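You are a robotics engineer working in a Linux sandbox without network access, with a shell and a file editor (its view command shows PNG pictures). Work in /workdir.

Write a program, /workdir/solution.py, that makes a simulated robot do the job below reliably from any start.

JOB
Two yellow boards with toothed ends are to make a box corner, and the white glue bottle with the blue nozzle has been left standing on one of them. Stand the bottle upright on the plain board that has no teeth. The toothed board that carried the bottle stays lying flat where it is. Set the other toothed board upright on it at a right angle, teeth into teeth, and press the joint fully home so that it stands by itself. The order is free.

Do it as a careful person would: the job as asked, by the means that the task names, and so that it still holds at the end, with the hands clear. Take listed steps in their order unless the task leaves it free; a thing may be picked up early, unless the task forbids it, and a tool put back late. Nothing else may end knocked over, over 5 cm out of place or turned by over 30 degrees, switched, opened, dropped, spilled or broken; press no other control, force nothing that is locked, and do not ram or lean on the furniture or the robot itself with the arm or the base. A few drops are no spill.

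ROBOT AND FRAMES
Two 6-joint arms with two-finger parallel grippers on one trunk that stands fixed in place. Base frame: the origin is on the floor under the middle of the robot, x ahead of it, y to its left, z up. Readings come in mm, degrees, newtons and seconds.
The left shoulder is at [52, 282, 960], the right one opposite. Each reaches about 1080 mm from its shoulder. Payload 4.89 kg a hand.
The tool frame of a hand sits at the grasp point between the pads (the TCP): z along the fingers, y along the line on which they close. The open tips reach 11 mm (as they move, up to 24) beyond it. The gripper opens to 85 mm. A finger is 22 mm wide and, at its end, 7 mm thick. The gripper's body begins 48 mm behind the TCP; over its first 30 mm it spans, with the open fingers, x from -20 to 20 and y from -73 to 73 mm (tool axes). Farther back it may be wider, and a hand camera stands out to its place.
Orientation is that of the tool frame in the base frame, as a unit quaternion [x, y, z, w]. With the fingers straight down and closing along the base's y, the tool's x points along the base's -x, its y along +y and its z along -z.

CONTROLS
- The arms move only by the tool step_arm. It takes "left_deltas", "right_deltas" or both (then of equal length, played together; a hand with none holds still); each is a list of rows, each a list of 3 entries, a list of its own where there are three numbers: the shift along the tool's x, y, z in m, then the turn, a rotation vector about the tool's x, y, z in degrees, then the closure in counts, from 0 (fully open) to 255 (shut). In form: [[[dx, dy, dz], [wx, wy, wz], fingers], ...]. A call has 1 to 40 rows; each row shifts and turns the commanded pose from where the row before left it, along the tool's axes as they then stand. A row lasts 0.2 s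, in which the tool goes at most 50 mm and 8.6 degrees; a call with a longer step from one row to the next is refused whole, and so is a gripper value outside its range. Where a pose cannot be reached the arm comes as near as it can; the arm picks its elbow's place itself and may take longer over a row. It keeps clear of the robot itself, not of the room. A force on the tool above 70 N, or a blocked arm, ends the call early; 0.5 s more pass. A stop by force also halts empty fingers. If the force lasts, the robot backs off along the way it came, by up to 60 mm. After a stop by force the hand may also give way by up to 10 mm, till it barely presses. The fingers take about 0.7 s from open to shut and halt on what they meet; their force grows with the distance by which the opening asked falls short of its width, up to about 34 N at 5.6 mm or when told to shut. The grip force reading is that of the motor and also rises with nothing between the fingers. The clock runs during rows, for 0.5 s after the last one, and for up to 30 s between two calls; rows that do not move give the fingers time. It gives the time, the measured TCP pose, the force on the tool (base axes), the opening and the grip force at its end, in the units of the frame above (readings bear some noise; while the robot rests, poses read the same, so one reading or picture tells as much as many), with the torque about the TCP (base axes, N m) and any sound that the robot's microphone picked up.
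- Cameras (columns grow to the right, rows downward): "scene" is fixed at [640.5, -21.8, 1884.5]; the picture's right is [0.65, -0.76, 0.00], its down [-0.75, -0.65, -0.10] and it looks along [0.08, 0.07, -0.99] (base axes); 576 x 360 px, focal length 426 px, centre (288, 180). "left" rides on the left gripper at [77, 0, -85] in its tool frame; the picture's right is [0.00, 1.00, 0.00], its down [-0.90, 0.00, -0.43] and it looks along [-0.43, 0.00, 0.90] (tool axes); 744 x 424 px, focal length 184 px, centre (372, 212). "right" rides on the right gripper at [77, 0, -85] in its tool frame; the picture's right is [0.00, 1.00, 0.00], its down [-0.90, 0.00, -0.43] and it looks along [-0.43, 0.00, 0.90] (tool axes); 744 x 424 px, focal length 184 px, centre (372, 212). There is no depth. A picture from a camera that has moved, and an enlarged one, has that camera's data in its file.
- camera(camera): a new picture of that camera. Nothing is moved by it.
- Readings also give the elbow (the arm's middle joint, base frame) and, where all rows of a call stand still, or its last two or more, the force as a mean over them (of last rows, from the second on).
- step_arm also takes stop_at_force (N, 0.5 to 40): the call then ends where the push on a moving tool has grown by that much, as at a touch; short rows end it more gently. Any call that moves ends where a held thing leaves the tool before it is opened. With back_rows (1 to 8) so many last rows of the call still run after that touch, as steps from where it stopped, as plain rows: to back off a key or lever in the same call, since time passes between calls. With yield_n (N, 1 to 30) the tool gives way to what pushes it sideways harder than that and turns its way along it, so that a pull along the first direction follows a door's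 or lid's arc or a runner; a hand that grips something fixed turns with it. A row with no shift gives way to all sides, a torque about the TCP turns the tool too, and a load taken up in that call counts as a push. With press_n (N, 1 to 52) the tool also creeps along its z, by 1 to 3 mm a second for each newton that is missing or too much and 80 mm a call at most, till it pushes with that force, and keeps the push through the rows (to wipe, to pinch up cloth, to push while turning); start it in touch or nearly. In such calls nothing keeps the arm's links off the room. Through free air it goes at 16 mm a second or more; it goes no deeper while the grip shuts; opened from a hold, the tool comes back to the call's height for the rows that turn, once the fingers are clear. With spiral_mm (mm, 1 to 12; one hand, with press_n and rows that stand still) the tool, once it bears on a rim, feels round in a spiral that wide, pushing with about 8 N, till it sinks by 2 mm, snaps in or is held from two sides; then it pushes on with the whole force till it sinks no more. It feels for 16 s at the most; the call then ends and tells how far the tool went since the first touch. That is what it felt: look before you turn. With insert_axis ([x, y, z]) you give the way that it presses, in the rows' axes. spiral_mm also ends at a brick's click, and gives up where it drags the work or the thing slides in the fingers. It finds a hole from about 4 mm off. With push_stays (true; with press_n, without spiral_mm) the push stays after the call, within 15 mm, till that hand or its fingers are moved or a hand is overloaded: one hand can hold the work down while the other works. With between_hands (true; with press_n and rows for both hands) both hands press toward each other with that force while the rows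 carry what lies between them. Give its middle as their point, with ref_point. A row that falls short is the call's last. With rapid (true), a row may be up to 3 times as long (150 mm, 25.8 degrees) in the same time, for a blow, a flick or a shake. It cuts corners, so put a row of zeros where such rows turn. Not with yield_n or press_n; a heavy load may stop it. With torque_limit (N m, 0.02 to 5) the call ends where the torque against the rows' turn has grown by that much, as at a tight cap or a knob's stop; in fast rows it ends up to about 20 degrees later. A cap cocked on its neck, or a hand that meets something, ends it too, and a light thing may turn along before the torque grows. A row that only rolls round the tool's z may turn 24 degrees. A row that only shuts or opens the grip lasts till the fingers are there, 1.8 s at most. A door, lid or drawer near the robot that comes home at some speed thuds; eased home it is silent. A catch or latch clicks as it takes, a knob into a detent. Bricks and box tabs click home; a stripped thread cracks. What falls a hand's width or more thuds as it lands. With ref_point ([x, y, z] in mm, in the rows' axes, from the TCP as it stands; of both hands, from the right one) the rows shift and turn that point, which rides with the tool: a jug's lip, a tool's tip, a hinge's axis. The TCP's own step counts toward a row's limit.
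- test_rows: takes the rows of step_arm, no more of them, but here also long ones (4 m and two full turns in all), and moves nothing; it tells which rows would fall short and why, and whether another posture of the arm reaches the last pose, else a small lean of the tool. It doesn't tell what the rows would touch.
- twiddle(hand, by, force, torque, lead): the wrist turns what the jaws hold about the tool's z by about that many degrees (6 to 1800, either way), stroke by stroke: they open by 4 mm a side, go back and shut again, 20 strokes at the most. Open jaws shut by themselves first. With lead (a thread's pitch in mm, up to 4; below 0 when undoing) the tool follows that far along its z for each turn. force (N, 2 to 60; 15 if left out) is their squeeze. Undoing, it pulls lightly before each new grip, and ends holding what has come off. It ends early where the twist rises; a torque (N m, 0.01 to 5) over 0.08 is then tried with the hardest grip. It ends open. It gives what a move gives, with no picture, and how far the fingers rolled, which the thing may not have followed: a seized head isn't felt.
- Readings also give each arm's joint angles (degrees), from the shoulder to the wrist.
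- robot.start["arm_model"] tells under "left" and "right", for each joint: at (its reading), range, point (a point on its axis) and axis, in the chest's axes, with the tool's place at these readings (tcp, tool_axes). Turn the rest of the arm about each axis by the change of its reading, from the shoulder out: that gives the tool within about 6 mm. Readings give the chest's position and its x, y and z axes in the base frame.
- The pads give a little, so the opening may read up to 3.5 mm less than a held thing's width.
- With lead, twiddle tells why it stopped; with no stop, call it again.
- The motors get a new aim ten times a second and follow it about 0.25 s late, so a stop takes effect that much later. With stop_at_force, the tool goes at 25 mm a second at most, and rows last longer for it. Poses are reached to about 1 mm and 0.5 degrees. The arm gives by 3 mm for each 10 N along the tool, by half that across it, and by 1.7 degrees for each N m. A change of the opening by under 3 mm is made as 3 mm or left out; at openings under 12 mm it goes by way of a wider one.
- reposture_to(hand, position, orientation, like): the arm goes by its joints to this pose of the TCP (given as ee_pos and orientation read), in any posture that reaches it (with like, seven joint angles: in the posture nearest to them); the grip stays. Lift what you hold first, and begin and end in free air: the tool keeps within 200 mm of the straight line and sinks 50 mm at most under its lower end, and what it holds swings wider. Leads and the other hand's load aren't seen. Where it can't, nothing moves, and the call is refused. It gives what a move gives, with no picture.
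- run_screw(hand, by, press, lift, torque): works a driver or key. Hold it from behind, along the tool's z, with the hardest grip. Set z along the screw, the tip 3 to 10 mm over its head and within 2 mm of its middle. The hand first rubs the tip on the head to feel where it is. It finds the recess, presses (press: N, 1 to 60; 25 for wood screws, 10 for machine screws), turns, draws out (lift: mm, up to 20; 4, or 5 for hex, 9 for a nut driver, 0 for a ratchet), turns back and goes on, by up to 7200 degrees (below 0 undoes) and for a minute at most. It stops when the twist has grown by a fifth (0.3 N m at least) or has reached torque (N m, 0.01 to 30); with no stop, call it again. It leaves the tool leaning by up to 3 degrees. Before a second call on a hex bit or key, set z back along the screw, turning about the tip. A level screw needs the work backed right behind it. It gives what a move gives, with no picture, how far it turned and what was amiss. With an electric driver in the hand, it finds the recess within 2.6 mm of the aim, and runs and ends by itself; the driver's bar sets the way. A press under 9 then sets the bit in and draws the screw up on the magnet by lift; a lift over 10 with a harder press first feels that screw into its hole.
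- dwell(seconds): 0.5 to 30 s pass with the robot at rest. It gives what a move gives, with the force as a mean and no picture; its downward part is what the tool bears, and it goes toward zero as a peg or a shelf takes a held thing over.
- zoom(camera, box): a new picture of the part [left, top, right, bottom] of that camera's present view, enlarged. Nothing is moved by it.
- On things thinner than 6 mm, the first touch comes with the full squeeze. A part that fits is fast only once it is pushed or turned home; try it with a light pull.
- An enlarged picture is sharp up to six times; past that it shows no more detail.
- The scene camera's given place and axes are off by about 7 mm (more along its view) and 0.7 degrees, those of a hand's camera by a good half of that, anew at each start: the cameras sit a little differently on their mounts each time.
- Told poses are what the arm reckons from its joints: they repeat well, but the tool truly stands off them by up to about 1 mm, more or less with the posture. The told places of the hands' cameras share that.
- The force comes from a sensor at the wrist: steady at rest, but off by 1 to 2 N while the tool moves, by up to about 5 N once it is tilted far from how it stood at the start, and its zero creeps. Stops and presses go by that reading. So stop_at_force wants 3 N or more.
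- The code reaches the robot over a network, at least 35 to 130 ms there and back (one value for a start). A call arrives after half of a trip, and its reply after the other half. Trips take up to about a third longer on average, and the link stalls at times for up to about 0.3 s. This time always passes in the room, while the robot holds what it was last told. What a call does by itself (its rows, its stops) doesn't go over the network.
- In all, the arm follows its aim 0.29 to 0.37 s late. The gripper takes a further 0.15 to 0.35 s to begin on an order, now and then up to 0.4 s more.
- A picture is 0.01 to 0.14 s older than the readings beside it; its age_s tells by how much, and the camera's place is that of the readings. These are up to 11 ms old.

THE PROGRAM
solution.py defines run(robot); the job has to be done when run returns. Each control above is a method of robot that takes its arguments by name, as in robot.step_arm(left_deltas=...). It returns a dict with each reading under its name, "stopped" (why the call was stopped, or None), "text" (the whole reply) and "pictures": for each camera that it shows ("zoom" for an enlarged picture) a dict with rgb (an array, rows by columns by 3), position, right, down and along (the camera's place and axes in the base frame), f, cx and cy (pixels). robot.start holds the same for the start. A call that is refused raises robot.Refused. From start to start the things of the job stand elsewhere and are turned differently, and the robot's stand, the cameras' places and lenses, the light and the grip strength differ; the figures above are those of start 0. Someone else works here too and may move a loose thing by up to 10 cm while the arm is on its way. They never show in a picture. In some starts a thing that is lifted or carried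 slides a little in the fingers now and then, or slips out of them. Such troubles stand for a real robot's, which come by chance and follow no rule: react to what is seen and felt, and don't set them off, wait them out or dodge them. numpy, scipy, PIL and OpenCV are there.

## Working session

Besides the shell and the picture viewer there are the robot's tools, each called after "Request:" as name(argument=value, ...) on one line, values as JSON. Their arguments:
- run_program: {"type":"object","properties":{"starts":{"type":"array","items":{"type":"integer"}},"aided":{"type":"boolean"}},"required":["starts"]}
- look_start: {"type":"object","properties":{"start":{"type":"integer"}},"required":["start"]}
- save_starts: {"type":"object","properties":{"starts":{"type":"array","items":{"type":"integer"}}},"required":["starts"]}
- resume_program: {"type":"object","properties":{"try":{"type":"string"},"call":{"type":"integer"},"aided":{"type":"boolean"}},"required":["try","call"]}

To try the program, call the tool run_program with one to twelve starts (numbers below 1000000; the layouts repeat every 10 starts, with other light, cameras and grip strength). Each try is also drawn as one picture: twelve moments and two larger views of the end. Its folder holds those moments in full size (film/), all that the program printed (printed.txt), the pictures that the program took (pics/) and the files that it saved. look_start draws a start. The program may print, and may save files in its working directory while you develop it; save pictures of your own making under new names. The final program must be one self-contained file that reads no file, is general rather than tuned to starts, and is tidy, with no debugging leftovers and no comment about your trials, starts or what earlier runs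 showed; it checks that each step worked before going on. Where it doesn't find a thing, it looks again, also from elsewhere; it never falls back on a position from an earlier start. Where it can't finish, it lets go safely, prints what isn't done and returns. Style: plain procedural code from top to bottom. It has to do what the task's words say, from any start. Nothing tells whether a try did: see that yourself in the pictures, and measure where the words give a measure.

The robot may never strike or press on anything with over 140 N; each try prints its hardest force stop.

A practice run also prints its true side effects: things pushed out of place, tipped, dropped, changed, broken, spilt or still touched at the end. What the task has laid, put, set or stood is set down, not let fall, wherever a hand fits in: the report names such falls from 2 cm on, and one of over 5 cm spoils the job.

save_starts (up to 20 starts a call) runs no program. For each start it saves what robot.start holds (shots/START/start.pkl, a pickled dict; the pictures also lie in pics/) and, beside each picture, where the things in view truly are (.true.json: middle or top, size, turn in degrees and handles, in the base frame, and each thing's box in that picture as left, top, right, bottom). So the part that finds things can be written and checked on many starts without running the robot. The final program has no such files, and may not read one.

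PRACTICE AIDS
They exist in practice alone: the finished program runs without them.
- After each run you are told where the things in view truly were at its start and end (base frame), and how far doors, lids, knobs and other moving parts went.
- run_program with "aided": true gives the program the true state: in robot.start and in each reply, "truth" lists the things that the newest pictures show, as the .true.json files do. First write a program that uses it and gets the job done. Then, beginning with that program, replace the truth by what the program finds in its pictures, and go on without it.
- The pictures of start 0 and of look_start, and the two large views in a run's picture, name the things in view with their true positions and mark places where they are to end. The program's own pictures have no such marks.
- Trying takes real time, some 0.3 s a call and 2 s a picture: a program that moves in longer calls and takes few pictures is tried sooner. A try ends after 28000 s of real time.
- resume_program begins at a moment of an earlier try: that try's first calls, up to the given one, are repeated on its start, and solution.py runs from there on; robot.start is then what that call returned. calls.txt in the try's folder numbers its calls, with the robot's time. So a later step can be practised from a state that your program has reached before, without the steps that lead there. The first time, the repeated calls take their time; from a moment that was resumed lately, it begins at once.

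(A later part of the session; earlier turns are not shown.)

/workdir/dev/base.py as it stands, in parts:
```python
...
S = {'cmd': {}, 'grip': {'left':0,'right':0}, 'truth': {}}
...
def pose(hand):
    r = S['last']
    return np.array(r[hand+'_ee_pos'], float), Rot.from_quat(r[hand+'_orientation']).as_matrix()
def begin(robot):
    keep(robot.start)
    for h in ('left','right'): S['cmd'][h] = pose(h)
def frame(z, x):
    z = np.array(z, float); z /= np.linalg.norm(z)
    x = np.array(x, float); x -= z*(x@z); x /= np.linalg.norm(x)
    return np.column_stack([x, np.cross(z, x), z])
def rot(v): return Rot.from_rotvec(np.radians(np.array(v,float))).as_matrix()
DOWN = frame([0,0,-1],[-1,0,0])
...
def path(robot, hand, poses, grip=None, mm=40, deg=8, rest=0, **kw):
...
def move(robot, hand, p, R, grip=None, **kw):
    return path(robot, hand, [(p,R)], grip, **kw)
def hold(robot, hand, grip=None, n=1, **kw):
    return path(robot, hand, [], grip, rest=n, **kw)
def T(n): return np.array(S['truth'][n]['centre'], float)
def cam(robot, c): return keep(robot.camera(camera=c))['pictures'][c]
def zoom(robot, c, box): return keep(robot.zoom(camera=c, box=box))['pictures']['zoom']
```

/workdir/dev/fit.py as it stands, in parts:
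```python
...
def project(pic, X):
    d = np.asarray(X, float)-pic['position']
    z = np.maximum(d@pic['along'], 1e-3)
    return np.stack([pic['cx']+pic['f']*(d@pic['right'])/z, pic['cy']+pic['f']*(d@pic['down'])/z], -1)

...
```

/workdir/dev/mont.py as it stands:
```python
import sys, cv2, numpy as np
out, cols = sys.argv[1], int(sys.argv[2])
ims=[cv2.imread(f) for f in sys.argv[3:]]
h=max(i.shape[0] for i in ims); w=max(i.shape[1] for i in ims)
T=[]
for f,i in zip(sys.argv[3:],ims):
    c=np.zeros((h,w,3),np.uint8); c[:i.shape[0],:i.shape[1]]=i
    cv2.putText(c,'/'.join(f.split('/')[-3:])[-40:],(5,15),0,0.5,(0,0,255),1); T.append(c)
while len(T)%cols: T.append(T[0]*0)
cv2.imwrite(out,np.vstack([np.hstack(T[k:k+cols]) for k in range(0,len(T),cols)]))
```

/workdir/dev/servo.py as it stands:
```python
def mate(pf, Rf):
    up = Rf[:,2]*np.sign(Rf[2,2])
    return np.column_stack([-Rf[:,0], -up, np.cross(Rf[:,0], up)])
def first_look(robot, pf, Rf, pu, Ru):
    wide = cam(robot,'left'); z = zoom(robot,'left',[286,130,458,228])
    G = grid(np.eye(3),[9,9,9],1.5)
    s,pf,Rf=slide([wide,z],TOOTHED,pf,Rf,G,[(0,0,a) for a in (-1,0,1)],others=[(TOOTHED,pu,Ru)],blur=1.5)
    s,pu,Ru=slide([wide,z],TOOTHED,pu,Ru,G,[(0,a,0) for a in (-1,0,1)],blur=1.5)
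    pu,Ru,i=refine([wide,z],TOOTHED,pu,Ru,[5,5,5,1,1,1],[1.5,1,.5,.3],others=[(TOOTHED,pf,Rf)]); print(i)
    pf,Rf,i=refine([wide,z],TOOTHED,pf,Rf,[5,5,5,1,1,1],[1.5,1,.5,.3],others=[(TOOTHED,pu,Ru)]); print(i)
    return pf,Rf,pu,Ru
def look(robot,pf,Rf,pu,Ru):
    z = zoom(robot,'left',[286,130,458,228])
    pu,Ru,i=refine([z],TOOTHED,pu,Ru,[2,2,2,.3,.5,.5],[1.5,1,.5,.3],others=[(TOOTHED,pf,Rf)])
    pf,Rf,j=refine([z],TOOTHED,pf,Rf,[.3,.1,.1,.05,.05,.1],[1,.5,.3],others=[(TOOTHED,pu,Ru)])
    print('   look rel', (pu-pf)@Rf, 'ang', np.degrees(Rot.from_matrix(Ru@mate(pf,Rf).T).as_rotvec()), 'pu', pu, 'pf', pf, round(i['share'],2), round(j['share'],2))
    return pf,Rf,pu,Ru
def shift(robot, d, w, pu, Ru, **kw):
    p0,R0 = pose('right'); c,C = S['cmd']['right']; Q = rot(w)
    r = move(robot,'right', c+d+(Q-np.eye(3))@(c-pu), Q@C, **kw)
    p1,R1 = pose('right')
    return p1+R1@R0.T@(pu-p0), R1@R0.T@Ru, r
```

```bash
cd /workdir && cat > dev/v2.py <<'E'
import builtins
def print(*a): 
    with open('log.txt','a') as f: builtins.print(*a,file=f)
def zoom_at(robot, hand, X, pad=12):
    p, R = pose(hand)
    A = R@np.array([[0,1,0],[-.903,0,-.43],[-.43,0,.903]]).T
    pic = dict(position=p+R@[77,0,-85], right=A[:,0], down=A[:,1], along=A[:,2], f=184.3, cx=372, cy=212)
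    uv = project(pic, X)
    lo = np.clip(uv.min(0)-pad, 0, [734,414]); hi = np.clip(uv.max(0)+pad, 10, [744,424])
    return zoom(robot, hand, [int(lo[0]),int(lo[1]),int(hi[0]),int(hi[1])])
def box(n, h=(90,110,10)):
    return T(n)+np.array([[a,b,c] for a in (-1,1) for b in (-1,1) for c in (-1,1)])*h
def tilt(az, t, xaz=None):
    a = np.radians(az); t = np.radians(t); out = np.array([np.cos(a), np.sin(a), 0])
    z = out*np.sin(t) + np.array([0,0,-np.cos(t)])
    x = -out if xaz is None else np.array([np.cos(np.radians(xaz)), np.sin(np.radians(xaz)), 0])
    return frame(z, x)
def over(az,t): return tilt(az,t)@rot([0,0,180])
def foot(n): return S['truth'][n]['foot_top_z'][0]
def run(robot):
    begin(robot)
    move(robot,'right',[620,-250,1200],tilt(0,25),rest=1)
    move(robot,'left',[600,220,1230],tilt(0,22),rest=1)
    cam(robot,'scene'); cam(robot,'right'); cam(robot,'left')
    zoom_at(robot,'left',box('side board'))
    b = T('glue bottle')
    move(robot,'left',[b[0]-10,b[1]+120,1180],over(-90,30),rest=1)
    cam(robot,'left'); zoom_at(robot,'left',box('side board'))
    RB = over(-90,70); z = RB[:,2]
    g = T('glue bottle'); g[2] = 889+72; g[1] += 6
    move(robot,'left',g-z*170+[0,0,30],RB,0,rest=1)
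    cam(robot,'left')
    for k in range(3):
        g = T('glue bottle'); g[2] = 889+72; g[1] += 6
        move(robot,'left',g-z*75,RB,0,rest=1)
        cam(robot,'left')
        if np.linalg.norm((T('glue bottle')+[0,6,0]-g)[:2]) < 3: break
    move(robot,'left',g,RB,0, mm=15,rest=2)
    cam(robot,'left')
    hold(robot,'left',255)
    cam(robot,'left')
    p = g+[0,0,12]; R = RB
    move(robot,'left',p,R, mm=6,rest=2)
    goal = T('uncut blank'); az = np.degrees(np.arctan2(goal[1]-282,goal[0]-52))-72
    for k in range(14):
        cam(robot,'left')
        if S['last']['left_gripper_width'] < 30: builtins.print('lost bottle'); break
        d = (T('uncut blank')-T('glue bottle'))*[1,1,0]; L = np.linalg.norm(d)
        dz = 901-foot('glue bottle')
        if dz > 3:
            p = p+[0,0,dz]; move(robot,'left',p,R,mm=6,rest=2); continue
        if L < 4: break
        f = min(1,70/L); a0 = np.degrees(np.arctan2(R[1,2],R[0,2]))
        p = p+d*f; R = over(a0+(az-a0)*f,70)
        move(robot,'left',p,R,mm=15,rest=1)
    r = move(robot,'left',p-[0,0,22],R, mm=3, stop_at_force=4)
    hold(robot,'left',0)
    p,R = pose('left')
    move(robot,'left',p-R[:,2]*110,R,0, mm=20)
    cam(robot,'left')
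    move(robot,'left',p-R[:,2]*110+[0,0,200],R,0)
    cam(robot,'left')
    builtins.print('bottle', S['truth']['glue bottle']['centre'], S['truth']['glue bottle']['tilt'])
    s = np.sqrt(.5)
    RG = frame([s,s,0],[-1,1,0])
    e = T('end board')+[0,0,.5]; g = e+[0,-102.5+13,0]
    zoom_at(robot,'right',box('end board'))
    move(robot,'right',e+[-20,-20,150],tilt(0,15,-110),rest=1)
    zoom_at(robot,'right',box('end board'))
    move(robot,'right',g+[-60,-60,170],frame([s,0,-s],[-1,0,-1]),100,deg=6,rest=1)
    zoom_at(robot,'right',box('end board'))
    move(robot,'right',g+[-20,-70,120],RG,100,deg=6,rest=1)
    cam(robot,'right')
    j = T('side board')+[0,-102.5+9.5,10]
    RV = frame([0,-np.sin(np.radians(25)),-np.cos(np.radians(25))],[0,1,0])
    move(robot,'left',j+[0,170,330],RV,rest=1)
    cam(robot,'left')
    move(robot,'left',j+[0,110,170],RV,rest=1)
    cam(robot,'left')
    for k in range(3):
        e = T('end board')+[0,0,.5]; g = e+[0,-102.5+13,0]
        move(robot,'right',g+[0,-45,0],RG,mm=25,rest=1)
        cam(robot,'right')
        if np.linalg.norm((T('end board')-e)[:2]) < 3: break
    move(robot,'right',g,RG,mm=5,stop_at_force=5,rest=1)
    hold(robot,'right',255)
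    cam(robot,'right')
    tip = e+[0,102.5-12,-9.5+4]
    ps = [(g+[0,0,4],RG)]+[(tip+rot([-k,0,0])@np.array([0,-192,9.5]), rot([-k,0,0])@RG) for k in range(5,91,5)]
    path(robot,'right',ps,rest=2)
    cam(robot,'left'); cam(robot,'right')
    p,RU = ps[-1]
    for k in range(8):
        if S['last']['right_gripper_width'] < 12: builtins.print('lost board'); return
        dz = 874-foot('end board')
        if dz > 1.5: p = p+[0,0,dz]; move(robot,'right',p,RU,mm=4,rest=1)
        d = (j+[0,-33,0]-T('end board'))*[1,1,0]; L = np.linalg.norm(d)
        if L < 3: break
        p = p+d*min(1,90/L)
        move(robot,'right',p,RU,mm=12,rest=1)
        cam(robot,'left')
    move(robot,'right',p-[0,0,10],RU,mm=2,stop_at_force=4)
    hold(robot,'right',150)
    cam(robot,'left')
    p,_ = pose('right'); top = T('end board')+[0,0,102.5]
    path(robot,'right',[(p,DOWN),(top-[0,0,30],DOWN)],mm=8,deg=6,rest=1)
    hold(robot,'right',255)
    cam(robot,'right')
    move(robot,'left',j+[0,65,119],RV,rest=2)
    cam(robot,'left'); zoom(robot,'left',[286,130,458,228])
    move(robot,'right',top+[0,0,-30+26],DOWN,mm=8,rest=2)
    cam(robot,'left'); zoom(robot,'left',[286,130,458,228])
    move(robot,'right',j+[0,0,205+7-30],DOWN,mm=8,rest=2)
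    pf=T('side board')+[0,-93,.5]; Rf=rot([0,0,180]); Ru=mate(pf,Rf); pu=T('end board')+[0,0,-93]
    pf,Rf,pu,Ru = first_look(robot,pf,Rf,pu,Ru)
    pf,Rf,pu,Ru = look(robot,pf,Rf,pu,Ru)
    for k in range(6):
        print('TRY',k)
        for h in ((5,2.5) if k==0 else (2.5,)):
            w = np.degrees(Rot.from_matrix(mate(pf,Rf)@Ru.T).as_rotvec())*(k==0)
            pu,Ru,r = shift(robot,pf+Rf@[0,0.8,19+h]-pu,w,pu,Ru,rest=2,mm=5)
            pf,Rf,pu,Ru = look(robot,pf,Rf,pu,Ru)
        d = pf+Rf@[0,0.8,19-1.5]-pu
        pu,Ru,r = shift(robot,np.array([0,0,d[2]]),(0,0,0),pu,Ru,mm=.8,rest=2)
        pf,Rf,pu,Ru = look(robot,pf,Rf,pu,Ru)
        rel = (pu-pf)@Rf
        if rel[2] < 18.2: break
        print('SWEEP')
        pu,Ru,r = shift(robot,Rf@[-rel[0]-np.sign(rel[0])*2,0,0],(0,0,0),pu,Ru,mm=.4,rest=2)
        pf,Rf,pu,Ru = look(robot,pf,Rf,pu,Ru)
        rel = (pu-pf)@Rf
        if rel[2] < 18.2: break
        pu,Ru,r = shift(robot,np.array([0,0,5.]),(0,0,0),pu,Ru,mm=3,rest=2)
        pf,Rf,pu,Ru = look(robot,pf,Rf,pu,Ru)
    else: return
    builtins.print('tries',k+1)
    pu,Ru,r = shift(robot,np.array([0,0,-(rel[2]-3)]),(0,0,0),pu,Ru,mm=1.5,rest=2,stop_at_force=10)
    pf,Rf,pu,Ru = look(robot,pf,Rf,pu,Ru)
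    r = hold(robot,'right',255,20,press_n=35)
    builtins.print('press', r['right_ft_force'], 'snap' in r['text'], S['truth']['end board']['foot_top_z'])
    S['cmd']['right'] = pose('right')
    r = hold(robot,'right',255,2)
    zoom(robot,'left',[286,130,458,228])
    r = hold(robot,'right',120)
    builtins.print('pop' in r['text'], S['truth']['end board']['foot_top_z'])
    p,R = pose('right')
    move(robot,'right',p+[0,0,75],R,mm=20)
    cam(robot,'left'); zoom(robot,'left',[286,130,458,228])
E
sed -i 's/pf,Rf,j=refine(\[z\],TOOTHED,pf,Rf,\[.3,.1,.1,.05,.05,.1\],\[1,.5,.3\]/pf,Rf,j=refine([z],TOOTHED,pf,Rf,[2,1,.1,.05,.05,.5],[2,1.5,1,.5,.3]/' dev/servo.py
cat dev/base.py dev/fit.py dev/servo.py dev/v2.py > solution.py
```

```text
(no output)
```

Request:
run_program(starts=[4,9], aided=true)

```text
start 4: the program ran to its end; ended at 123 s after 116 calls; force stops 0; side effects: none; picture: runs/011_start4/film.png
truly, at the start (base frame, mm): glue bottle middle [660.0, -20.0, 976.0], turned -90.0 degrees; uncut blank middle [744.0, 406.0, 879.0], turned -60.0 degrees; yellow pine side board middle [647.0, -60.0, 879.0], turned -90.0 degrees; yellow pine end board middle [815.0, -283.0, 879.0], turned 90.0 degrees
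truly, at the end (base frame, mm): glue bottle middle [746.0, 399.0, 976.0], turned -62.0 degrees; uncut blank middle [744.0, 406.0, 879.0], turned -60.0 degrees; yellow pine side board middle [647.0, -60.0, 879.0], turned -90.0 degrees; yellow pine end board middle [648.0, -167.0, 973.0], turned -90.0 degrees
bottle [746.0, 399.0, 976.0] 0
tries 3
press [-4.2, -1.2, 31.2] False [870.0, 1075.0]
False [870.0, 1075.0]

start 9: the program ran to its end; ended at 125 s after 125 calls; force stops 0; side effects: pine end is still touched; picture: runs/011_start9/film.png
truly, at the start (base frame, mm): glue bottle middle [710.0, 30.0, 976.0], turned -90.0 degrees; uncut blank middle [761.0, 308.0, 879.0], turned -148.0 degrees; yellow pine side board middle [697.0, -10.0, 879.0], turned -90.0 degrees
truly, at the end (base frame, mm): glue bottle middle [762.0, 306.0, 976.0], turned -70.0 degrees; uncut blank middle [761.0, 308.0, 879.0], turned -148.0 degrees; yellow pine side board middle [696.0, -10.0, 879.0], turned -90.0 degrees; yellow pine end board middle [694.0, -104.0, 994.0], turned -90.0 degrees
bottle [762.0, 306.0, 976.0] 0
```

```bash
cd /workdir; sed -n '/right.*-> .*w 18/,$p' runs/011_start4/log.txt | cut -c1-200 | head -90
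```

```text
move right [ 815.  -372.5  879.5] -> [ 815.3 -372.9  879.4] ang [-0.1 -0.   0. ] F [1.3, 2.1, -1.3] T [0.19, -0.02, 0.0] w 18.7 42.7 t 60.1  []
      truth 60.1 end board [815.0, -283.0, 880.0] -26.0 90 [870.0, 889.0]
      truth 60.1 end board [815.0, -283.0, 880.0] -90.0 90 [870.0, 889.0]
move right [ 815. -183. 1066.] -> [ 814.5 -183.7 1067.9] ang [-0.2 -0.  -0.1] F [1.6, 2.0, -0.2] T [-0.18, -0.68, -0.16] w 18.7 43.1 t 65.1  []
      truth 65.1 end board [816.0, -183.0, 972.0] -90.0 0 [870.0, 1075.0]
move right [ 815. -183. 1070.] -> [ 815.1 -183.4 1069.4] ang [-0.2  0.1 -0.1] F [0.5, 1.9, -6.1] T [-0.16, -0.18, -0.21] w 18.7 42.8 t 66.3  []
      truth 66.3 end board [816.0, -183.0, 974.0] -90.0 0 [872.0, 1076.0]
move right [ 725.  -184.6 1070. ] -> [ 724.5 -184.3 1071.4] ang [-0.2 -0.2 -0.2] F [2.7, 2.8, 0.6] T [-0.19, -0.18, -0.32] w 18.7 42.9 t 68.8  []
      truth 68.8 end board [731.0, -184.0, 972.0] -90.0 0 [870.0, 1075.0]
move right [ 725.  -184.6 1074. ] -> [ 725.1 -184.7 1072.7] ang [-0.2  0.1 -0.1] F [1.1, 2.4, -6.4] T [-0.19, -0.13, -0.26] w 18.7 43.3 t 69.9  []
      truth 69.9 end board [731.0, -185.0, 974.0] -90.0 0 [871.0, 1077.0]
move right [ 641.  -185.6 1074. ] -> [ 641.2 -185.5 1073.3] ang [-0.2  0.1 -0.2] F [1.1, 2.6, -5.9] T [-0.23, -0.09, -0.27] w 18.7 42.6 t 72.4  []
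      truth 72.4 end board [647.0, -186.0, 974.0] -90.0 0 [872.0, 1077.0]
move right [ 641.  -185.6 1076. ] -> [ 641.6 -185.4 1075.3] ang [-0.2  0.1 -0.2] F [1.2, 1.8, -6.6] T [-0.15, -0.14, -0.21] w 18.7 43.2 t 73.5  []
      truth 73.5 end board [647.0, -186.0, 976.0] -90.0 0 [874.0, 1079.0]
move right [ 641.  -185.6 1066. ] -> [ 641.1 -185.6 1071.4] ang [-0.3 -0.1 -0.2] F [0.6, 2.5, -5.1] T [-0.25, -0.28, -0.28] w 18.7 43.2 t 75.1 stopped in row 5 (right hand): the force on the tool chan
      truth 75.1 end board [647.0, -186.0, 973.0] -90.0 0 [870.0, 1075.0]
move right [ 641.1 -185.6 1071.4] -> [ 641.1 -185.7 1071.5] ang [0.1 0.1 0.1] F [0.5, 2.0, -2.7] T [-0.18, -0.22, -0.21] w 35.6 0.1 t 76.4  []
      truth 76.4 end board [647.0, -186.0, 972.0] -90.0 0 [870.0, 1075.0]
move right [ 647.  -186.  1044.5] -> [ 647.2 -185.8 1044.2] ang [0.  0.1 0.1] F [-0.7, 0.4, 0.5] T [-0.05, -0.1, 0.0] w 35.6 0.0 t 79.7  []
move right [ 647.  -186.  1044.5] -> [ 647.1 -185.9 1044.3] ang [0.  0.  0.1] F [-0.3, 0.4, 0.4] T [-0.06, -0.23, -0.03] w 19.1 42.5 t 81.2  []
move left [ 647.  -88. 1008.] -> [ 687.6  305.3 1199. ] ang [ 17.5 -74.1 -68.2] F [-1.2, -1.2, -1.0] T [0.09, -0.22, 0.19] w 85.1 0.1 t 82.2  []
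move right [ 647.  -186.  1070.5] -> [ 646.7 -186.2 1070.3] ang [0.  0.1 0.1] F [-0.7, 0.4, -4.4] T [-0.06, -0.09, -0.01] w 18.7 42.7 t 84.2  []
      truth 84.2 end board [647.0, -186.0, 998.0] -90.0 0 [896.0, 1101.0]
move right [ 647. -153. 1071.] -> [ 647.1 -153.3 1070.3] ang [0.  0.1 0.1] F [-0.1, -0.4, -3.2] T [0.06, -0.02, -0.01] w 18.7 42.7 t 86.4  []
      truth 86.4 end board [647.0, -153.0, 999.0] -90.0 0 [896.0, 1101.0]
{'share': np.float64(0.6952380952380952), 'n': 315, 'rms': np.float64(0.2495246153666438), 'sd': array([0.44, 3.84, 1.77, 0.87, 0.3 , 0.87])}
{'share': np.float64(0.9478827361563518), 'n': 307, 'rms': np.float64(0.2539723956543055), 'sd': array([0.5 , 1.85, 1.52, 0.53, 0.71, 0.26])}
   look rel [  1.04 -10.04  30.21] ang [-0.14  0.02 -0.1 ] pu [ 648.49 -144.38  908.43] pf [ 649.5  -154.38  878.21] 0.89 0.96
TRY 0
move right [ 648.  -164.2 1064.8] -> [ 647.8 -164.  1064.5] ang [-0.1  0.1  0. ] F [-0.4, 0.4, -3.7] T [-0.04, -0.04, 0.01] w 18.7 42.1 t 89.1  []
      truth 89.1 end board [648.0, -164.0, 993.0] -90.0 0 [890.0, 1095.0]
   look rel [ 0.32  0.77 24.53] ang [-0.13 -0.01 -0.13] pu [ 649.25 -155.18  902.74] pf [ 649.53 -154.38  878.21] 0.98 0.96
move right [ 648.4 -164.6 1061.7] -> [ 647.9 -164.6 1063.1] ang [-0.2  0.   0.2] F [-0.2, -0.4, 2.1] T [-0.14, -0.12, -0.01] w 18.7 42.6 t 90.5  []
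      truth 90.5 end board [648.0, -164.0, 991.0] -90.0 0 [889.0, 1094.0]
   look rel [ 0.16  1.21 23.27] ang [-0.02 -0.07  0.22] pu [ 649.43 -155.56  901.47] pf [ 649.56 -154.31  878.21] 0.96 0.96
move right [ 648.4 -164.6 1055.9] -> [ 647.9 -164.4 1063.1] ang [-0.2  0.   0.2] F [-1.4, -1.1, 13.5] T [-0.17, 0.02, -0.04] w 18.7 42.8 t 93.3  []
   look rel [ 0.19  1.08 23.33] ang [-0.02 -0.05  0.21] pu [ 649.38 -155.42  901.54] pf [ 649.53 -154.31  878.21] 0.96 1.0
SWEEP
move right [ 650.5 -164.6 1055.9] -> [ 649.6 -164.1 1063.1] ang [-0.2  0.   0.2] F [-5.9, -1.4, 16.6] T [-0.06, -0.04, -0.04] w 18.7 42.6 t 95.7  []
      truth 95.7 end board [650.0, -164.0, 991.0] -90.0 0 [889.0, 1094.0]
   look rel [-1.53  0.91 23.5 ] ang [-0.02 -0.07  0.22] pu [ 650.8  -155.28  901.7 ] pf [ 649.23 -154.33  878.21] 0.92 1.0
move right [ 650.5 -164.6 1060.9] -> [ 650.  -164.1 1063.2] ang [-0.2  0.2  0.1] F [-4.2, -1.2, 7.1] T [-0.02, -0.11, -0.03] w 18.7 43.0 t 97.3  []
   look rel [-1.58  0.89 23.59] ang [-0.02  0.12  0.11] pu [ 650.82 -155.28  901.8 ] pf [ 649.21 -154.36  878.21] 0.88 1.0
TRY 1
move right [ 649.  -164.5 1058.8] -> [ 649.7 -164.6 1063.1] ang [0.1 0.  0.2] F [1.6, -0.1, 9.9] T [-0.02, 0.06, -0.04] w 18.7 42.7 t 98.8  []
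   look rel [-1.66  0.72 23.47] ang [ 0.21 -0.08  0.23] pu [ 650.89 -155.11  901.67] pf [ 649.19 -154.36  878.21] 0.87 1.0
move right [ 649.  -164.5 1052.9] -> [ 649.7 -164.1 1063.1] ang [-0.   0.   0.2] F [-1.5, -1.3, 20.9] T [-0.09, 0.11, 0.0] w 18.7 42.8 t 101.6  []
   look rel [-1.66  0.56 23.5 ] ang [ 0.1  -0.06  0.23] pu [ 650.94 -154.98  901.7 ] pf [ 649.24 -154.39  878.21] 0.9 1.0
SWEEP
move right [ 645.3 -164.5 1052.9] -> [ 648.4 -164.6 1063.4] ang [ 0.1 -0.4  0.1] F [7.7, 0.0, 19.1] T [-0.04, -0.06, -0.03] w 18.7 42.7 t 104.9  []
      truth 104.9 side board [647.0, -60.0, 880.0] -90.0 0 [870.0, 890.0]
      truth 104.9 end board [649.0, -164.0, 992.0] -90.0 0 [889.0, 1095.0]
   look rel [-1.44  0.63 23.78] ang [ 0.21 -0.48  0.15] pu [ 650.55 -155.15  901.99] pf [ 649.08 -154.49  878.21] 0.88 0.98
move right [ 645.3 -164.5 1057.9] -> [ 645.2 -164.3 1057.8] ang [-0.   0.4  0.2] F [0.0, -0.1, -3.3] T [0.02, -0.01, 0.0] w 18.7 43.2 t 106.5  []
      truth 106.5 side board [646.0, -60.0, 879.0] -91.0 0 [870.0, 889.0]
      truth 106.5 end board [645.0, -164.0, 986.0] -90.0 0 [884.0, 1088.0]
   look rel [ 1.89  0.58 18.15] ang [0.1  0.2  0.36] pu [ 646.25 -155.14  896.36] pf [ 648.11 -154.54  878.21] 0.88 0.78
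TRY 2
move right [ 647.2 -164.8 1061.2] -> [ 647.  -164.5 1061.1] ang [0.1 0.4 0.2] F [-0.7, 0.6, -3.5] T [-0.06, 0.06, 0.01] w 18.7 42.9 t 107.9  []
      truth 107.9 side board [647.0, -60.0, 879.0] -90.0 0 [870.0, 889.0]
      truth 107.9 end board [647.0, -164.0, 989.0] -90.0 0 [887.0, 1092.0]
   look rel [ 0.6   0.48 21.43] ang [0.21 0.18 0.51] pu [ 647.72 -155.01  899.64] pf [ 648.29 -154.51  878.21] 0.98 1.0
move right [ 647.2 -164.8 1057.3] -> [ 647.1 -164.7 1057. ] ang [0.1 0.2 0.2] F [-0.1, -0.2, -2.9] T [0.04, 0.02, 0.0] w 18.7 42.9 t 110.1  []
      truth 110.1 end board [647.0, -164.0, 985.0] -90.0 0 [883.0, 1088.0]
   look rel [ 0.46  0.77 17.33] ang [0.21 0.04 0.46] pu [ 648.14 -155.22  895.54] pf [ 648.58 -154.43  878.21] 0.92 0.96
move right [ 647.2 -164.8 1043. ] -> [ 647.3 -164.5 1044.5] ang [-0.   0.2  0.2] F [-1.0, 0.3, 0.4] T [-0.06, -0.02, 0.0] w 18.7 43.2 t 113.3  []
      truth 113.3 end board [647.0, -164.0, 973.0] -90.0 0 [870.0, 1075.0]
   look rel [0.53 0.65 4.57] ang [0.1  0.04 0.38] pu [ 648.55 -155.14  882.77] pf [ 649.07 -154.48  878.21] 1.0 1.0
move right [ 647.2 -164.8 1043. ] -> [ 647.2 -164.2 1044.4] ang [-0.  -0.2  0.2] F [-4.2, -1.2, 31.2] T [-0.12, 0.21, -0.03] w 18.7 43.0 t 118.2  []
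move right [ 647.2 -164.2 1044.4] -> [ 647.2 -164.2 1044.4] ang [0. 0. 0.] F [-4.0, -1.0, 31.4] T [-0.13, 0.23, -0.02] w 18.7 42.9 t 119.2  []
move right [ 647.2 -164.2 1044.4] -> [ 647.8 -165.  1044.4] ang [0. 0. 0.] F [0.2, 0.7, 0.7] T [-0.09, 0.05, 0.02] w 45.5 0.0 t 121.8  []
      truth 121.8 end board [648.0, -167.0, 973.0] -90.0 1 [870.0, 1075.0]
move right [ 647.8 -165.  1119.4] -> [ 648.2 -164.9 1103.1] ang [0.1 0.5 0. ] F [0.5, -0.5, 0.5] T [0.07, 0.08, -0.01] w 45.5 0.1 t 123.2  []
```

```bash
cd /workdir && grep -n "move left\|glue" runs/011_start4/log.txt | cut -c1-230; grep -n "move left" runs/011_start9/log.txt | tail -n 6| cut -c1-230; ls runs/011_start4; sed -n 50,60p runs/011_start4/calls.txt
```

```text
1:      truth 0.0 glue bottle [660.0, -20.0, 976.0] -90.0 0 [889.0, 1064.0]
6:move left [ 600.  220. 1230.] -> [ 599.7  220.3 1230.2] ang [-0.   0.2  0.1] F [-1.0, 0.2, -1.0] T [0.03, -0.2, -0.02] w 85.1 0.1 t 3.1  []
7:move left [ 650.  100. 1180.] -> [ 649.5   99.7 1179.8] ang [ 0.   0.2 -0. ] F [-1.0, -0.7, -1.1] T [0.0, -0.15, 0.07] w 85.1 0.0 t 7.0  []
8:move left [ 660.   145.7 1049.1] -> [ 660.   146.  1048.8] ang [ 0.  -0.1 -0. ] F [-1.2, -2.7, -1.3] T [-0.04, -0.11, 0.2] w 85.1 0.0 t 9.2  []
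9:move left [660.   56.5 986.7] -> [659.6  56.5 986.5] ang [ 0.1 -0.  -0.1] F [-0.3, -1.8, -1.3] T [-0.08, -0.04, 0.11] w 85.1 0.1 t 10.7  []
10:move left [660. -14. 961.] -> [660.1 -14.7 960.9] ang [ 0.1 -0.  -0.1] F [-0.2, -2.2, -1.5] T [-0.09, -0.04, 0.07] w 85.1 0.0 t 12.9  []
11:move left [660. -14. 961.] -> [660.1 -14.6 960.9] ang [ 0.1 -0.  -0.1] F [0.1, -2.1, -1.1] T [-0.05, -0.02, 0.04] w 41.1 42.4 t 15.1  []
12:move left [660. -14. 973.] -> [660.1 -14.9 973.2] ang [ 0.1 -0.  -0.1] F [-0.6, -1.7, -4.1] T [-0.09, -0.07, 0.13] w 41.1 42.3 t 16.6  []
13:      truth 16.6 glue bottle [660.0, -20.0, 989.0] -90.0 0 [901.0, 1076.0]
14:move left [673.5  54.7 973. ] -> [673.8  54.4 972.8] ang [-0.  -0.1 -0.1] F [-0.7, -2.4, -4.0] T [-0.05, -0.08, 0.16] w 41.1 40.6 t 18.6  []
15:      truth 18.6 glue bottle [674.0, 52.0, 985.0] -86.0 1 [897.0, 1073.0]
16:move left [673.5  54.7 977. ] -> [673.9  54.3 976.7] ang [-0.  -0.1 -0.1] F [-1.3, -2.6, -4.8] T [-0.16, -0.14, 0.23] w 41.1 41.1 t 19.9  []
17:      truth 19.9 glue bottle [674.0, 52.0, 989.0] -86.0 1 [901.0, 1077.0]
18:move left [687.1 123.3 977. ] -> [686.8 123.7 976.9] ang [ 0.   0.1 -0.2] F [-0.2, -2.6, -4.1] T [-0.07, -0.09, 0.13] w 40.7 40.7 t 21.9  []
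19:      truth 21.9 glue bottle [686.0, 126.0, 986.0] -81.0 1 [897.0, 1074.0]
20:move left [687.1 123.3 981. ] -> [687.1 123.1 981. ] ang [ 0.   0.1 -0.2] F [-0.2, -2.3, -3.9] T [-0.06, -0.11, 0.12] w 40.7 40.9 t 23.2  []
21:      truth 23.2 glue bottle [687.0, 125.0, 990.0] -81.0 1 [901.0, 1078.0]
22:move left [701. 192. 981.] -> [700.9 191.5 981.1] ang [-0.2 -0.  -0.2] F [-1.2, -2.4, -4.1] T [-0.06, -0.16, 0.29] w 40.7 41.2 t 25.2  []
23:      truth 25.2 glue bottle [700.0, 194.0, 990.0] -76.0 2 [901.0, 1078.0]
24:move left [715.3 260.5 981. ] -> [715.4 260.2 981. ] ang [-0.  -0.1  0. ] F [-1.3, -2.5, -3.4] T [0.04, -0.16, 0.32] w 40.7 39.7 t 27.1  []
25:      truth 27.1 glue bottle [713.0, 267.0, 985.0] -72.0 3 [896.0, 1074.0]
26:move left [715.3 260.5 986. ] -> [715.3 260.2 985.3] ang [-0.  -0.1  0. ] F [-1.3, -3.0, -3.7] T [0.01, -0.16, 0.34] w 40.7 40.1 t 28.5  []
27:      truth 28.5 glue bottle [713.0, 267.0, 990.0] -72.0 3 [901.0, 1079.0]
28:move left [730.5 328.8 986. ] -> [730.2 328.1 985.7] ang [-0.2 -0.1 -0.1] F [-0.7, -2.5, -4.5] T [-0.1, -0.2, 0.25] w 40.7 40.5 t 30.5  []
29:      truth 30.5 glue bottle [727.0, 335.0, 990.0] -67.0 3 [901.0, 1079.0]
30:move left [746.8 396.9 986. ] -> [747.5 396.4 985.7] ang [ 0.1  0.1 -0.1] F [-0.8, -2.8, -4.0] T [0.0, -0.19, 0.31] w 40.7 39.8 t 32.4  []
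31:      truth 32.4 glue bottle [744.0, 403.0, 990.0] -62.0 3 [901.0, 1079.0]
32:move left [746.8 396.9 964. ] -> [747.6 396.4 973.2] ang [ 0.1  0.1 -0.1] F [-1.3, -2.9, -0.7] T [0.06, -0.15, 0.38] w 40.7 40.0 t 34.5 stopped in row 7 (left hand): the force on the tool changed by as much as was asked; the c 
33:      truth 34.5 glue bottle [744.0, 403.0, 978.0] -62.0 3 [888.0, 1067.0]
34:move left [747.6 396.4 973.2] -> [747.6 396.4 973.1] ang [-0.3 -0.3 -0.1] F [-1.5, -2.0, -0.4] T [0.07, -0.14, 0.36] w 85.1 0.0 t 36.1  []
35:      truth 36.1 glue bottle [746.0, 399.0, 976.0] -62.0 0 [889.0, 1064.0]
36:move left [ 699.3  488.  1010.2] -> [ 698.3  488.3 1010.3] ang [0. 0. 0.] F [-1.6, -2.1, -1.2] T [-0.02, -0.18, 0.35] w 85.1 0.0 t 38.2  []
37:move left [ 699.3  488.  1210.2] -> [ 698.2  489.  1210.6] ang [0.2 0.1 0.1] F [-1.5, -1.5, -1.8] T [-0.1, -0.2, 0.28] w 85.1 0.1 t 39.9  []
41:move left [ 647.   17. 1219.] -> [ 678.2  314.5 1214. ] ang [ 18.2 -73.7 -67.1] F [-1.1, -1.5, -0.4] T [0.15, -0.15, 0.22] w 85.1 0.1 t 52.8  []
42:move left [ 647.  -43. 1059.] -> [ 685.1  310.  1207.3] ang [ 17.8 -73.9 -67.8] F [-1.4, -1.7, -0.9] T [0.14, -0.2, 0.27] w 85.1 0.1 t 53.7  []
66:move left [ 647.  -88. 1008.] -> [ 687.6  305.3 1199. ] ang [ 17.5 -74.1 -68.2] F [-1.2, -1.2, -1.0] T [0.09, -0.22, 0.19] w 85.1 0.1 t 82.2  []
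27:move left [760.5 309.4 965.7] -> [760.6 309.4 965.9] ang [-0.1 -0.1  0. ] F [-0.5, 1.5, -0.8] T [-0.18, -0.14, 0.07] w 84.7 0.2 t 28.2  []
29:move left [ 724.8  406.5 1003.3] -> [ 724.5  406.1 1002.9] ang [-0.  -0.1  0.2] F [-1.2, 0.7, -1.2] T [-0.2, -0.2, 0.19] w 84.7 0.1 t 30.0  []
30:move left [ 724.8  406.5 1203.3] -> [ 724.2  406.4 1203.7] ang [0.2 0.1 0.1] F [-1.4, 1.4, -1.0] T [-0.2, -0.18, 0.18] w 84.7 0.1 t 31.9  []
34:move left [ 697.   67. 1219.] -> [ 713.2  279.3 1209.2] ang [ 13.6 -76.  -70.1] F [-0.2, 0.3, -0.9] T [-0.09, -0.08, 0.05] w 84.7 0.1 t 44.7  []
35:move left [ 697.    7. 1059.] -> [ 719.6  274.2 1202.6] ang [ 13.2 -75.7 -70.6] F [0.1, 0.6, -1.2] T [-0.15, -0.07, 0.01] w 84.7 0.0 t 45.6  []
56:move left [ 697.  -38. 1008.] -> [ 721.7  268.6 1194.2] ang [ 12.7 -75.9 -71. ] F [-0.3, 0.3, -1.1] T [-0.11, -0.09, 0.08] w 84.7 0.0 t 71.0  []
calls.txt
film
film.png
log.txt
pics
printed.txt
solution.py
50 50.5 s camera
51 52.8 s step_arm
52 52.9 s camera
53 53.7 s step_arm
54 53.8 s camera
55 55.7 s step_arm
56 55.8 s camera
57 58.5 s step_arm
58 60.1 s step_arm
59 60.2 s camera
60 65.1 s step_arm
```

```bash
cd /workdir && R=runs/011_start4/pics; ls $R | grep png | tr '\n' ' '; sed -n 60,84p runs/011_start4/calls.txt | tr '\n' ';'
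```

```text
000_left.png 000_right.png 000_scene.png 003_scene.png 004_right.png 005_left.png 006_zoom.png 008_left.png 009_zoom.png 012_left.png 014_left.png 016_left.png 019_left.png 021_left.png 023_left.png 025_left.png 028_left.png 030_left.png 032_left.png 035_left.png 037_left.png 039_left.png 042_left.png 047_left.png 049_left.png 050_zoom.png 052_zoom.png 055_zoom.png 057_right.png 060_left.png 062_left.png 064_right.png 068_right.png 071_left.png 072_right.png 075_left.png 079_left.png 083_left.png 087_right.png 089_left.png 090_zoom.png 092_left.png 093_zoom.png 096_left.png 097_zoom.png 098_zoom.png 100_zoom.png 102_zoom.png 105_zoom.png 107_zoom.png 109_zoom.png 112_zoom.png 114_zoom.png 117_zoom.png 119_zoom.png 121_zoom.png 123_zoom.png 126_zoom.png 129_zoom.png 133_left.png 134_zoom.png 60 65.1 s step_arm;61 65.2 s camera;62 65.2 s camera;63 66.3 s step_arm;64 68.8 s step_arm;65 68.8 s camera;66 69.9 s step_arm;67 72.4 s step_arm;68 72.5 s camera;69 73.5 s step_arm;70 75.1 s step_arm;71 76.4 s step_arm;72 76.5 s camera;73 79.7 s step_arm;74 81.2 s step_arm;75 81.3 s camera;76 82.2 s step_arm;77 82.2 s camera;78 82.3 s zoom;79 84.2 s step_arm;80 84.3 s camera;81 84.4 s zoom;82 86.4 s step_arm;83 86.5 s camera;84 86.6 s zoom;
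```

```bash
cd /workdir && R=runs/011_start4/pics; python3 dev/mont.py m.png 2 $R/008_left.png $R/012_left.png $R/014_left.png $R/019_left.png $R/035_left.png $R/047_left.png $R/072_right.png $R/087_right.png
```

```text
(no output)
```

View /workdir/m.png

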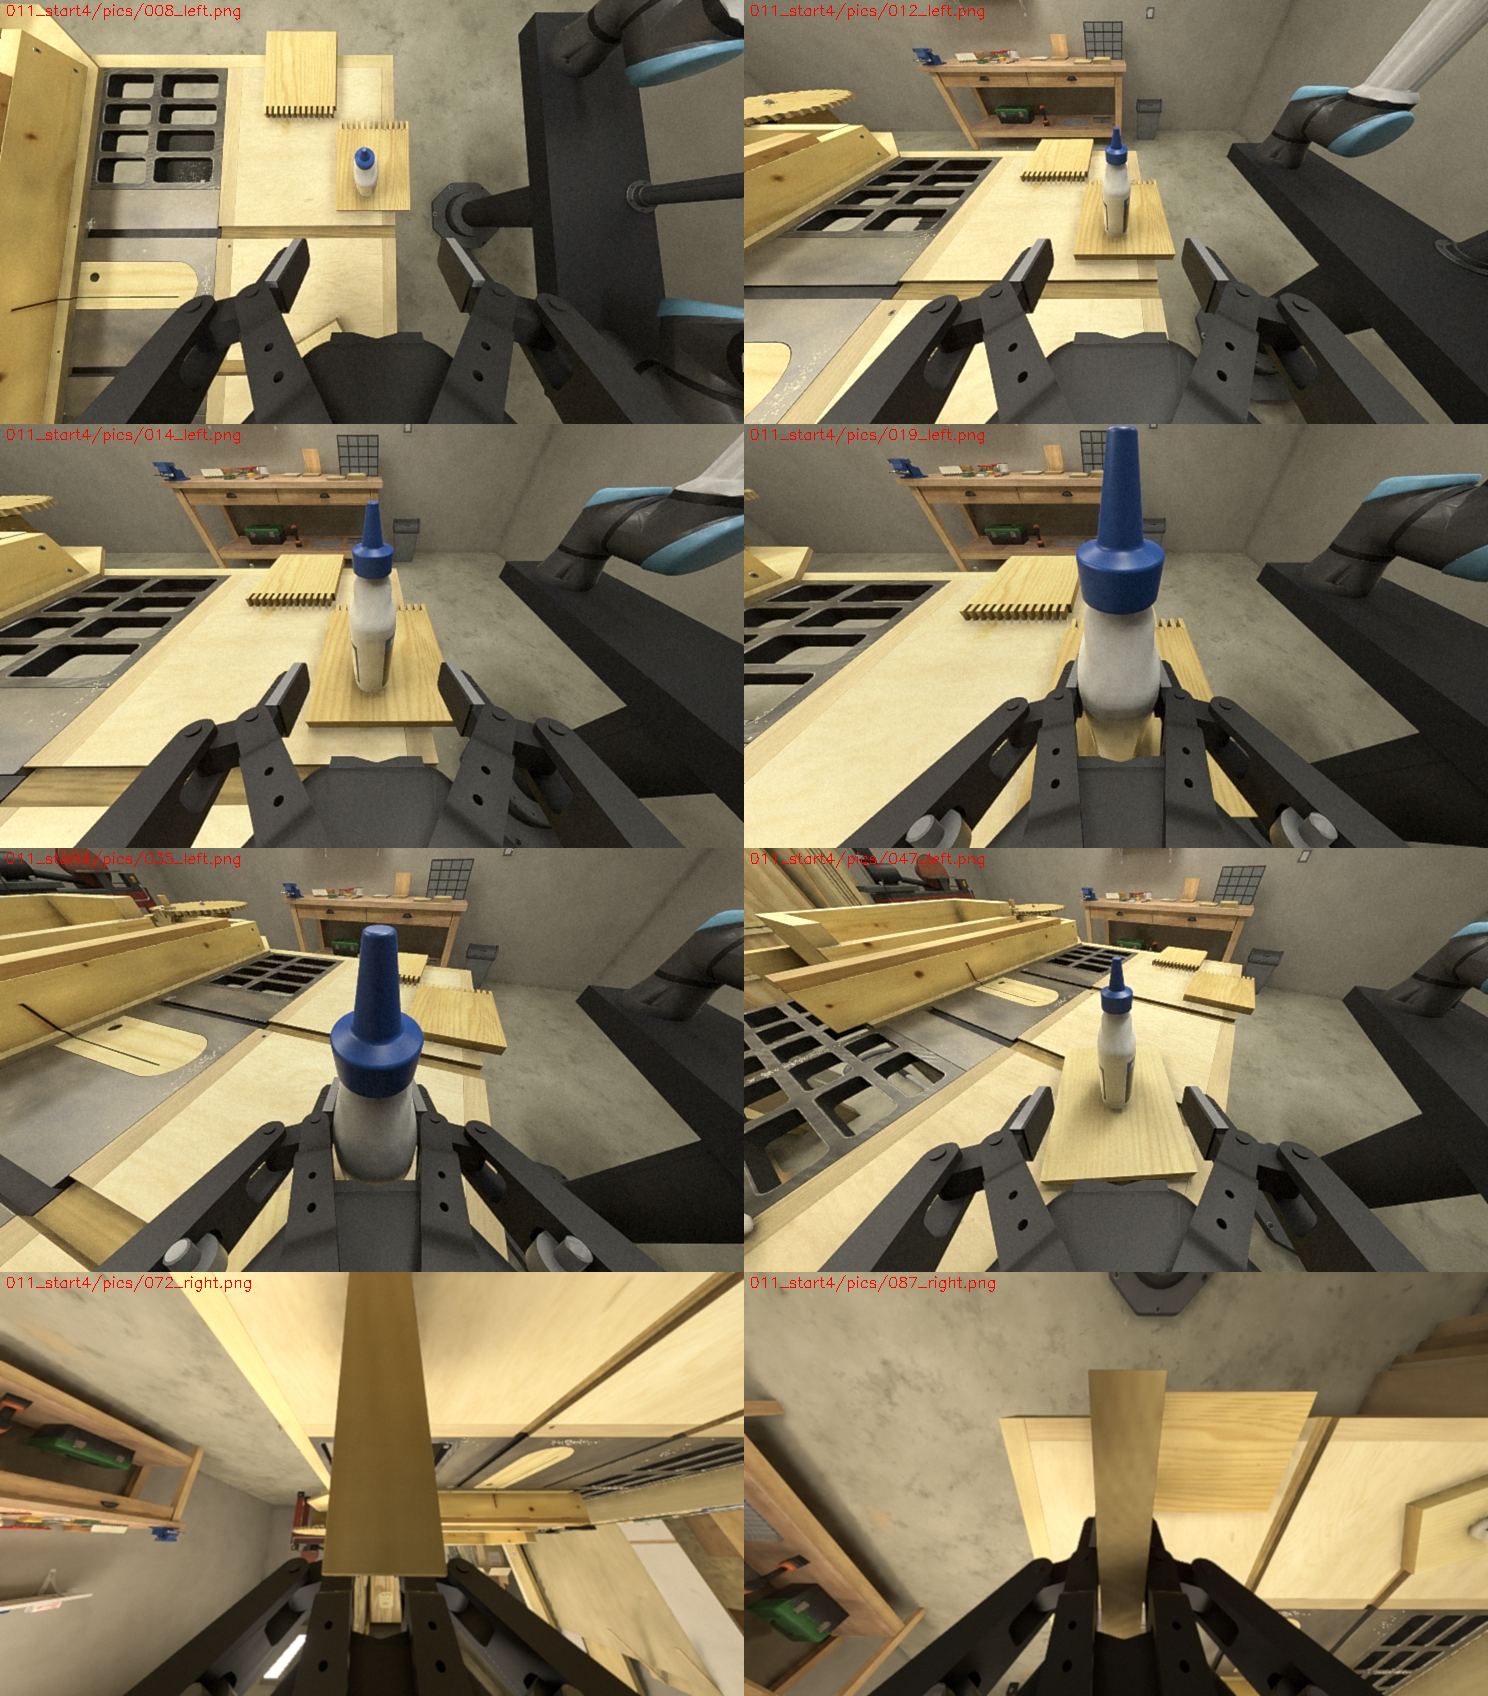

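```bash
cd /workdir && python3 - <<'E'
s=open('dev/v2.py').read()
s=s.replace("""    move(robot,'left',j+[0,170,330],RV,rest=1)
""","""    path(robot,'left',[([600,220,1230],tilt(0,22)),(j+[0,170,330],RV)],rest=1)
""")
a=s.index("    r = hold(robot,'right',255,20,press_n=35)")
s=s[:a]+"""    r = move(robot,'right',S['cmd']['right'][0]-[0,0,16],S['cmd']['right'][1],mm=1.5,stop_at_force=28)
    builtins.print('press', r['right_ft_force'], 'snap' in r['text'], S['truth']['end board']['foot_top_z'], r['stopped'])
    r = move(robot,'right',*pose('right'),mm=3,rest=2)
    zoom(robot,'left',[286,130,458,228])
    r = hold(robot,'right',110)
    builtins.print('pop' in r['text'], S['truth']['end board']['foot_top_z'])
    p,R = pose('right')
    r = move(robot,'right',p-[0,0,45],R,mm=2,stop_at_force=36)
    builtins.print('palm', r['right_ft_force'], r['right_ee_pos'], 'snap' in r['text'], S['truth']['end board']['foot_top_z'], r['stopped'])
    cam(robot,'right')
    p,R = pose('right')
    r = move(robot,'right',p+[0,0,80],R,mm=20,rest=1)
    builtins.print('pop' in r['text'], S['truth']['end board']['foot_top_z'])
    cam(robot,'left'); zoom(robot,'left',[286,130,458,228])
    move(robot,'left',j+[0,110,170],RV,rest=1)
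    cam(robot,'left'); cam(robot,'right')
"""
open('dev/v2.py','w').write(s)
E
cat dev/base.py dev/fit.py dev/servo.py dev/v2.py > solution.py
```

```text
(no output)
```

Request:
run_program(starts=[6,7,11,12], aided=true)

```text
start 6: the program ran to its end; ended at 124 s after 102 calls; force stops 0; side effects: none; picture: runs/012_start6/film.png
truly, at the start (base frame, mm): glue bottle middle [760.0, 80.0, 976.0], turned -90.0 degrees; uncut blank middle [863.0, 329.0, 879.0], turned 109.0 degrees; yellow pine side board middle [747.0, 40.0, 879.0], turned -90.0 degrees
truly, at the end (base frame, mm): glue bottle middle [864.0, 330.0, 976.0], turned -70.0 degrees; uncut blank middle [863.0, 329.0, 879.0], turned 109.0 degrees; yellow pine side board middle [745.0, 40.0, 879.0], turned -90.0 degrees; yellow pine end board middle [746.0, -53.0, 973.0], turned -90.0 degrees
bottle [864.0, 330.0, 976.0] 0
tries 1
press [-0.6, -6.5, 27.2] True [871.0, 1076.0] None
False [870.0, 1075.0]
palm [-0.8, -0.5, 3.4] [747.4, -57.5, 1027.7] False [870.0, 1075.0] stopped in row 21 (right hand): the force on the tool changed by as much as was asked (hand on the other arm); the commanded pose now lies on the row's line, as far along as the tool got
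False [870.0, 1075.0]

start 7: the program ran to its end; ended at 129 s after 107 calls; force stops 0; side effects: none; picture: runs/012_start7/film.png
truly, at the start (base frame, mm): glue bottle middle [710.0, 30.0, 976.0], turned -90.0 degrees; uncut blank middle [854.0, 377.0, 879.0], turned 51.0 degrees; yellow pine side board middle [697.0, -10.0, 879.0], turned -90.0 degrees; yellow pine end board middle [865.0, -233.0, 879.0], turned 90.0 degrees
truly, at the end (base frame, mm): glue bottle middle [854.0, 377.0, 976.0], turned -65.0 degrees; uncut blank middle [854.0, 377.0, 879.0], turned 52.0 degrees; yellow pine side board middle [696.0, -10.0, 879.0], turned -90.0 degrees; yellow pine end board middle [695.0, -103.0, 973.0], turned -90.0 degrees
bottle [854.0, 377.0, 976.0] 0
tries 2
press [-4.4, -2.5, 23.1] True [870.0, 1075.0] None
False [870.0, 1075.0]
palm [-2.8, 0.4, 1.6] [697.0, -108.2, 1027.4] False [870.0, 1075.0] stopped in row 24 (right hand): the force on the tool changed by as much as was asked (hand on the other arm); the commanded pose now lies on the row's line, as far along as the tool got
False [870.0, 1075.0]

start 11: the program ran to its end; ended at 114 s after 95 calls; force stops 0; side effects: none; picture: runs/012_start11/film.png
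truly, at the start (base frame, mm): glue bottle middle [710.0, -20.0, 976.0], turned -90.0 degrees; uncut blank middle [798.0, 259.0, 879.0], turned 179.0 degrees; yellow pine side board middle [697.0, -60.0, 879.0], turned -90.0 degrees; yellow pine end board middle [865.0, -283.0, 879.0], turned 90.0 degrees
truly, at the end (base frame, mm): glue bottle middle [798.0, 258.0, 976.0], turned -74.0 degrees; uncut blank middle [798.0, 259.0, 879.0], turned 178.0 degrees; yellow pine side board middle [697.0, -58.0, 879.0], turned -90.0 degrees; yellow pine end board middle [697.0, -151.0, 973.0], turned -90.0 degrees
bottle [798.0, 258.0, 976.0] 0
tries 1
press [-2.4, -7.9, 26.7] False [870.0, 1077.0] None
False [871.0, 1077.0]
palm [-3.2, 0.2, 2.4] [699.8, -157.7, 1027.5] True [870.0, 1075.0] stopped in row 21 (right hand): the force on the tool changed by as much as was asked (hand on the other arm); the commanded pose now lies on the row's line, as far along as the tool got
False [870.0, 1075.0]

start 12: the program ran to its end; ended at 151 s after 131 calls; force stops 0; side effects: pine end is still touched; picture: runs/012_start12/film.png
truly, at the start (base frame, mm): glue bottle middle [760.0, 30.0, 976.0], turned -90.0 degrees; uncut blank middle [809.0, 482.0, 879.0], turned -72.0 degrees; yellow pine side board middle [747.0, -10.0, 879.0], turned -90.0 degrees
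truly, at the end (base frame, mm): glue bottle middle [809.0, 481.0, 976.0], turned -56.0 degrees; uncut blank middle [809.0, 482.0, 879.0], turned -72.0 degrees; yellow pine side board middle [745.0, -10.0, 879.0], turned -91.0 degrees; yellow pine end board middle [746.0, -104.0, 995.0], turned -90.0 degrees
bottle [809.0, 481.0, 976.0] 0
```

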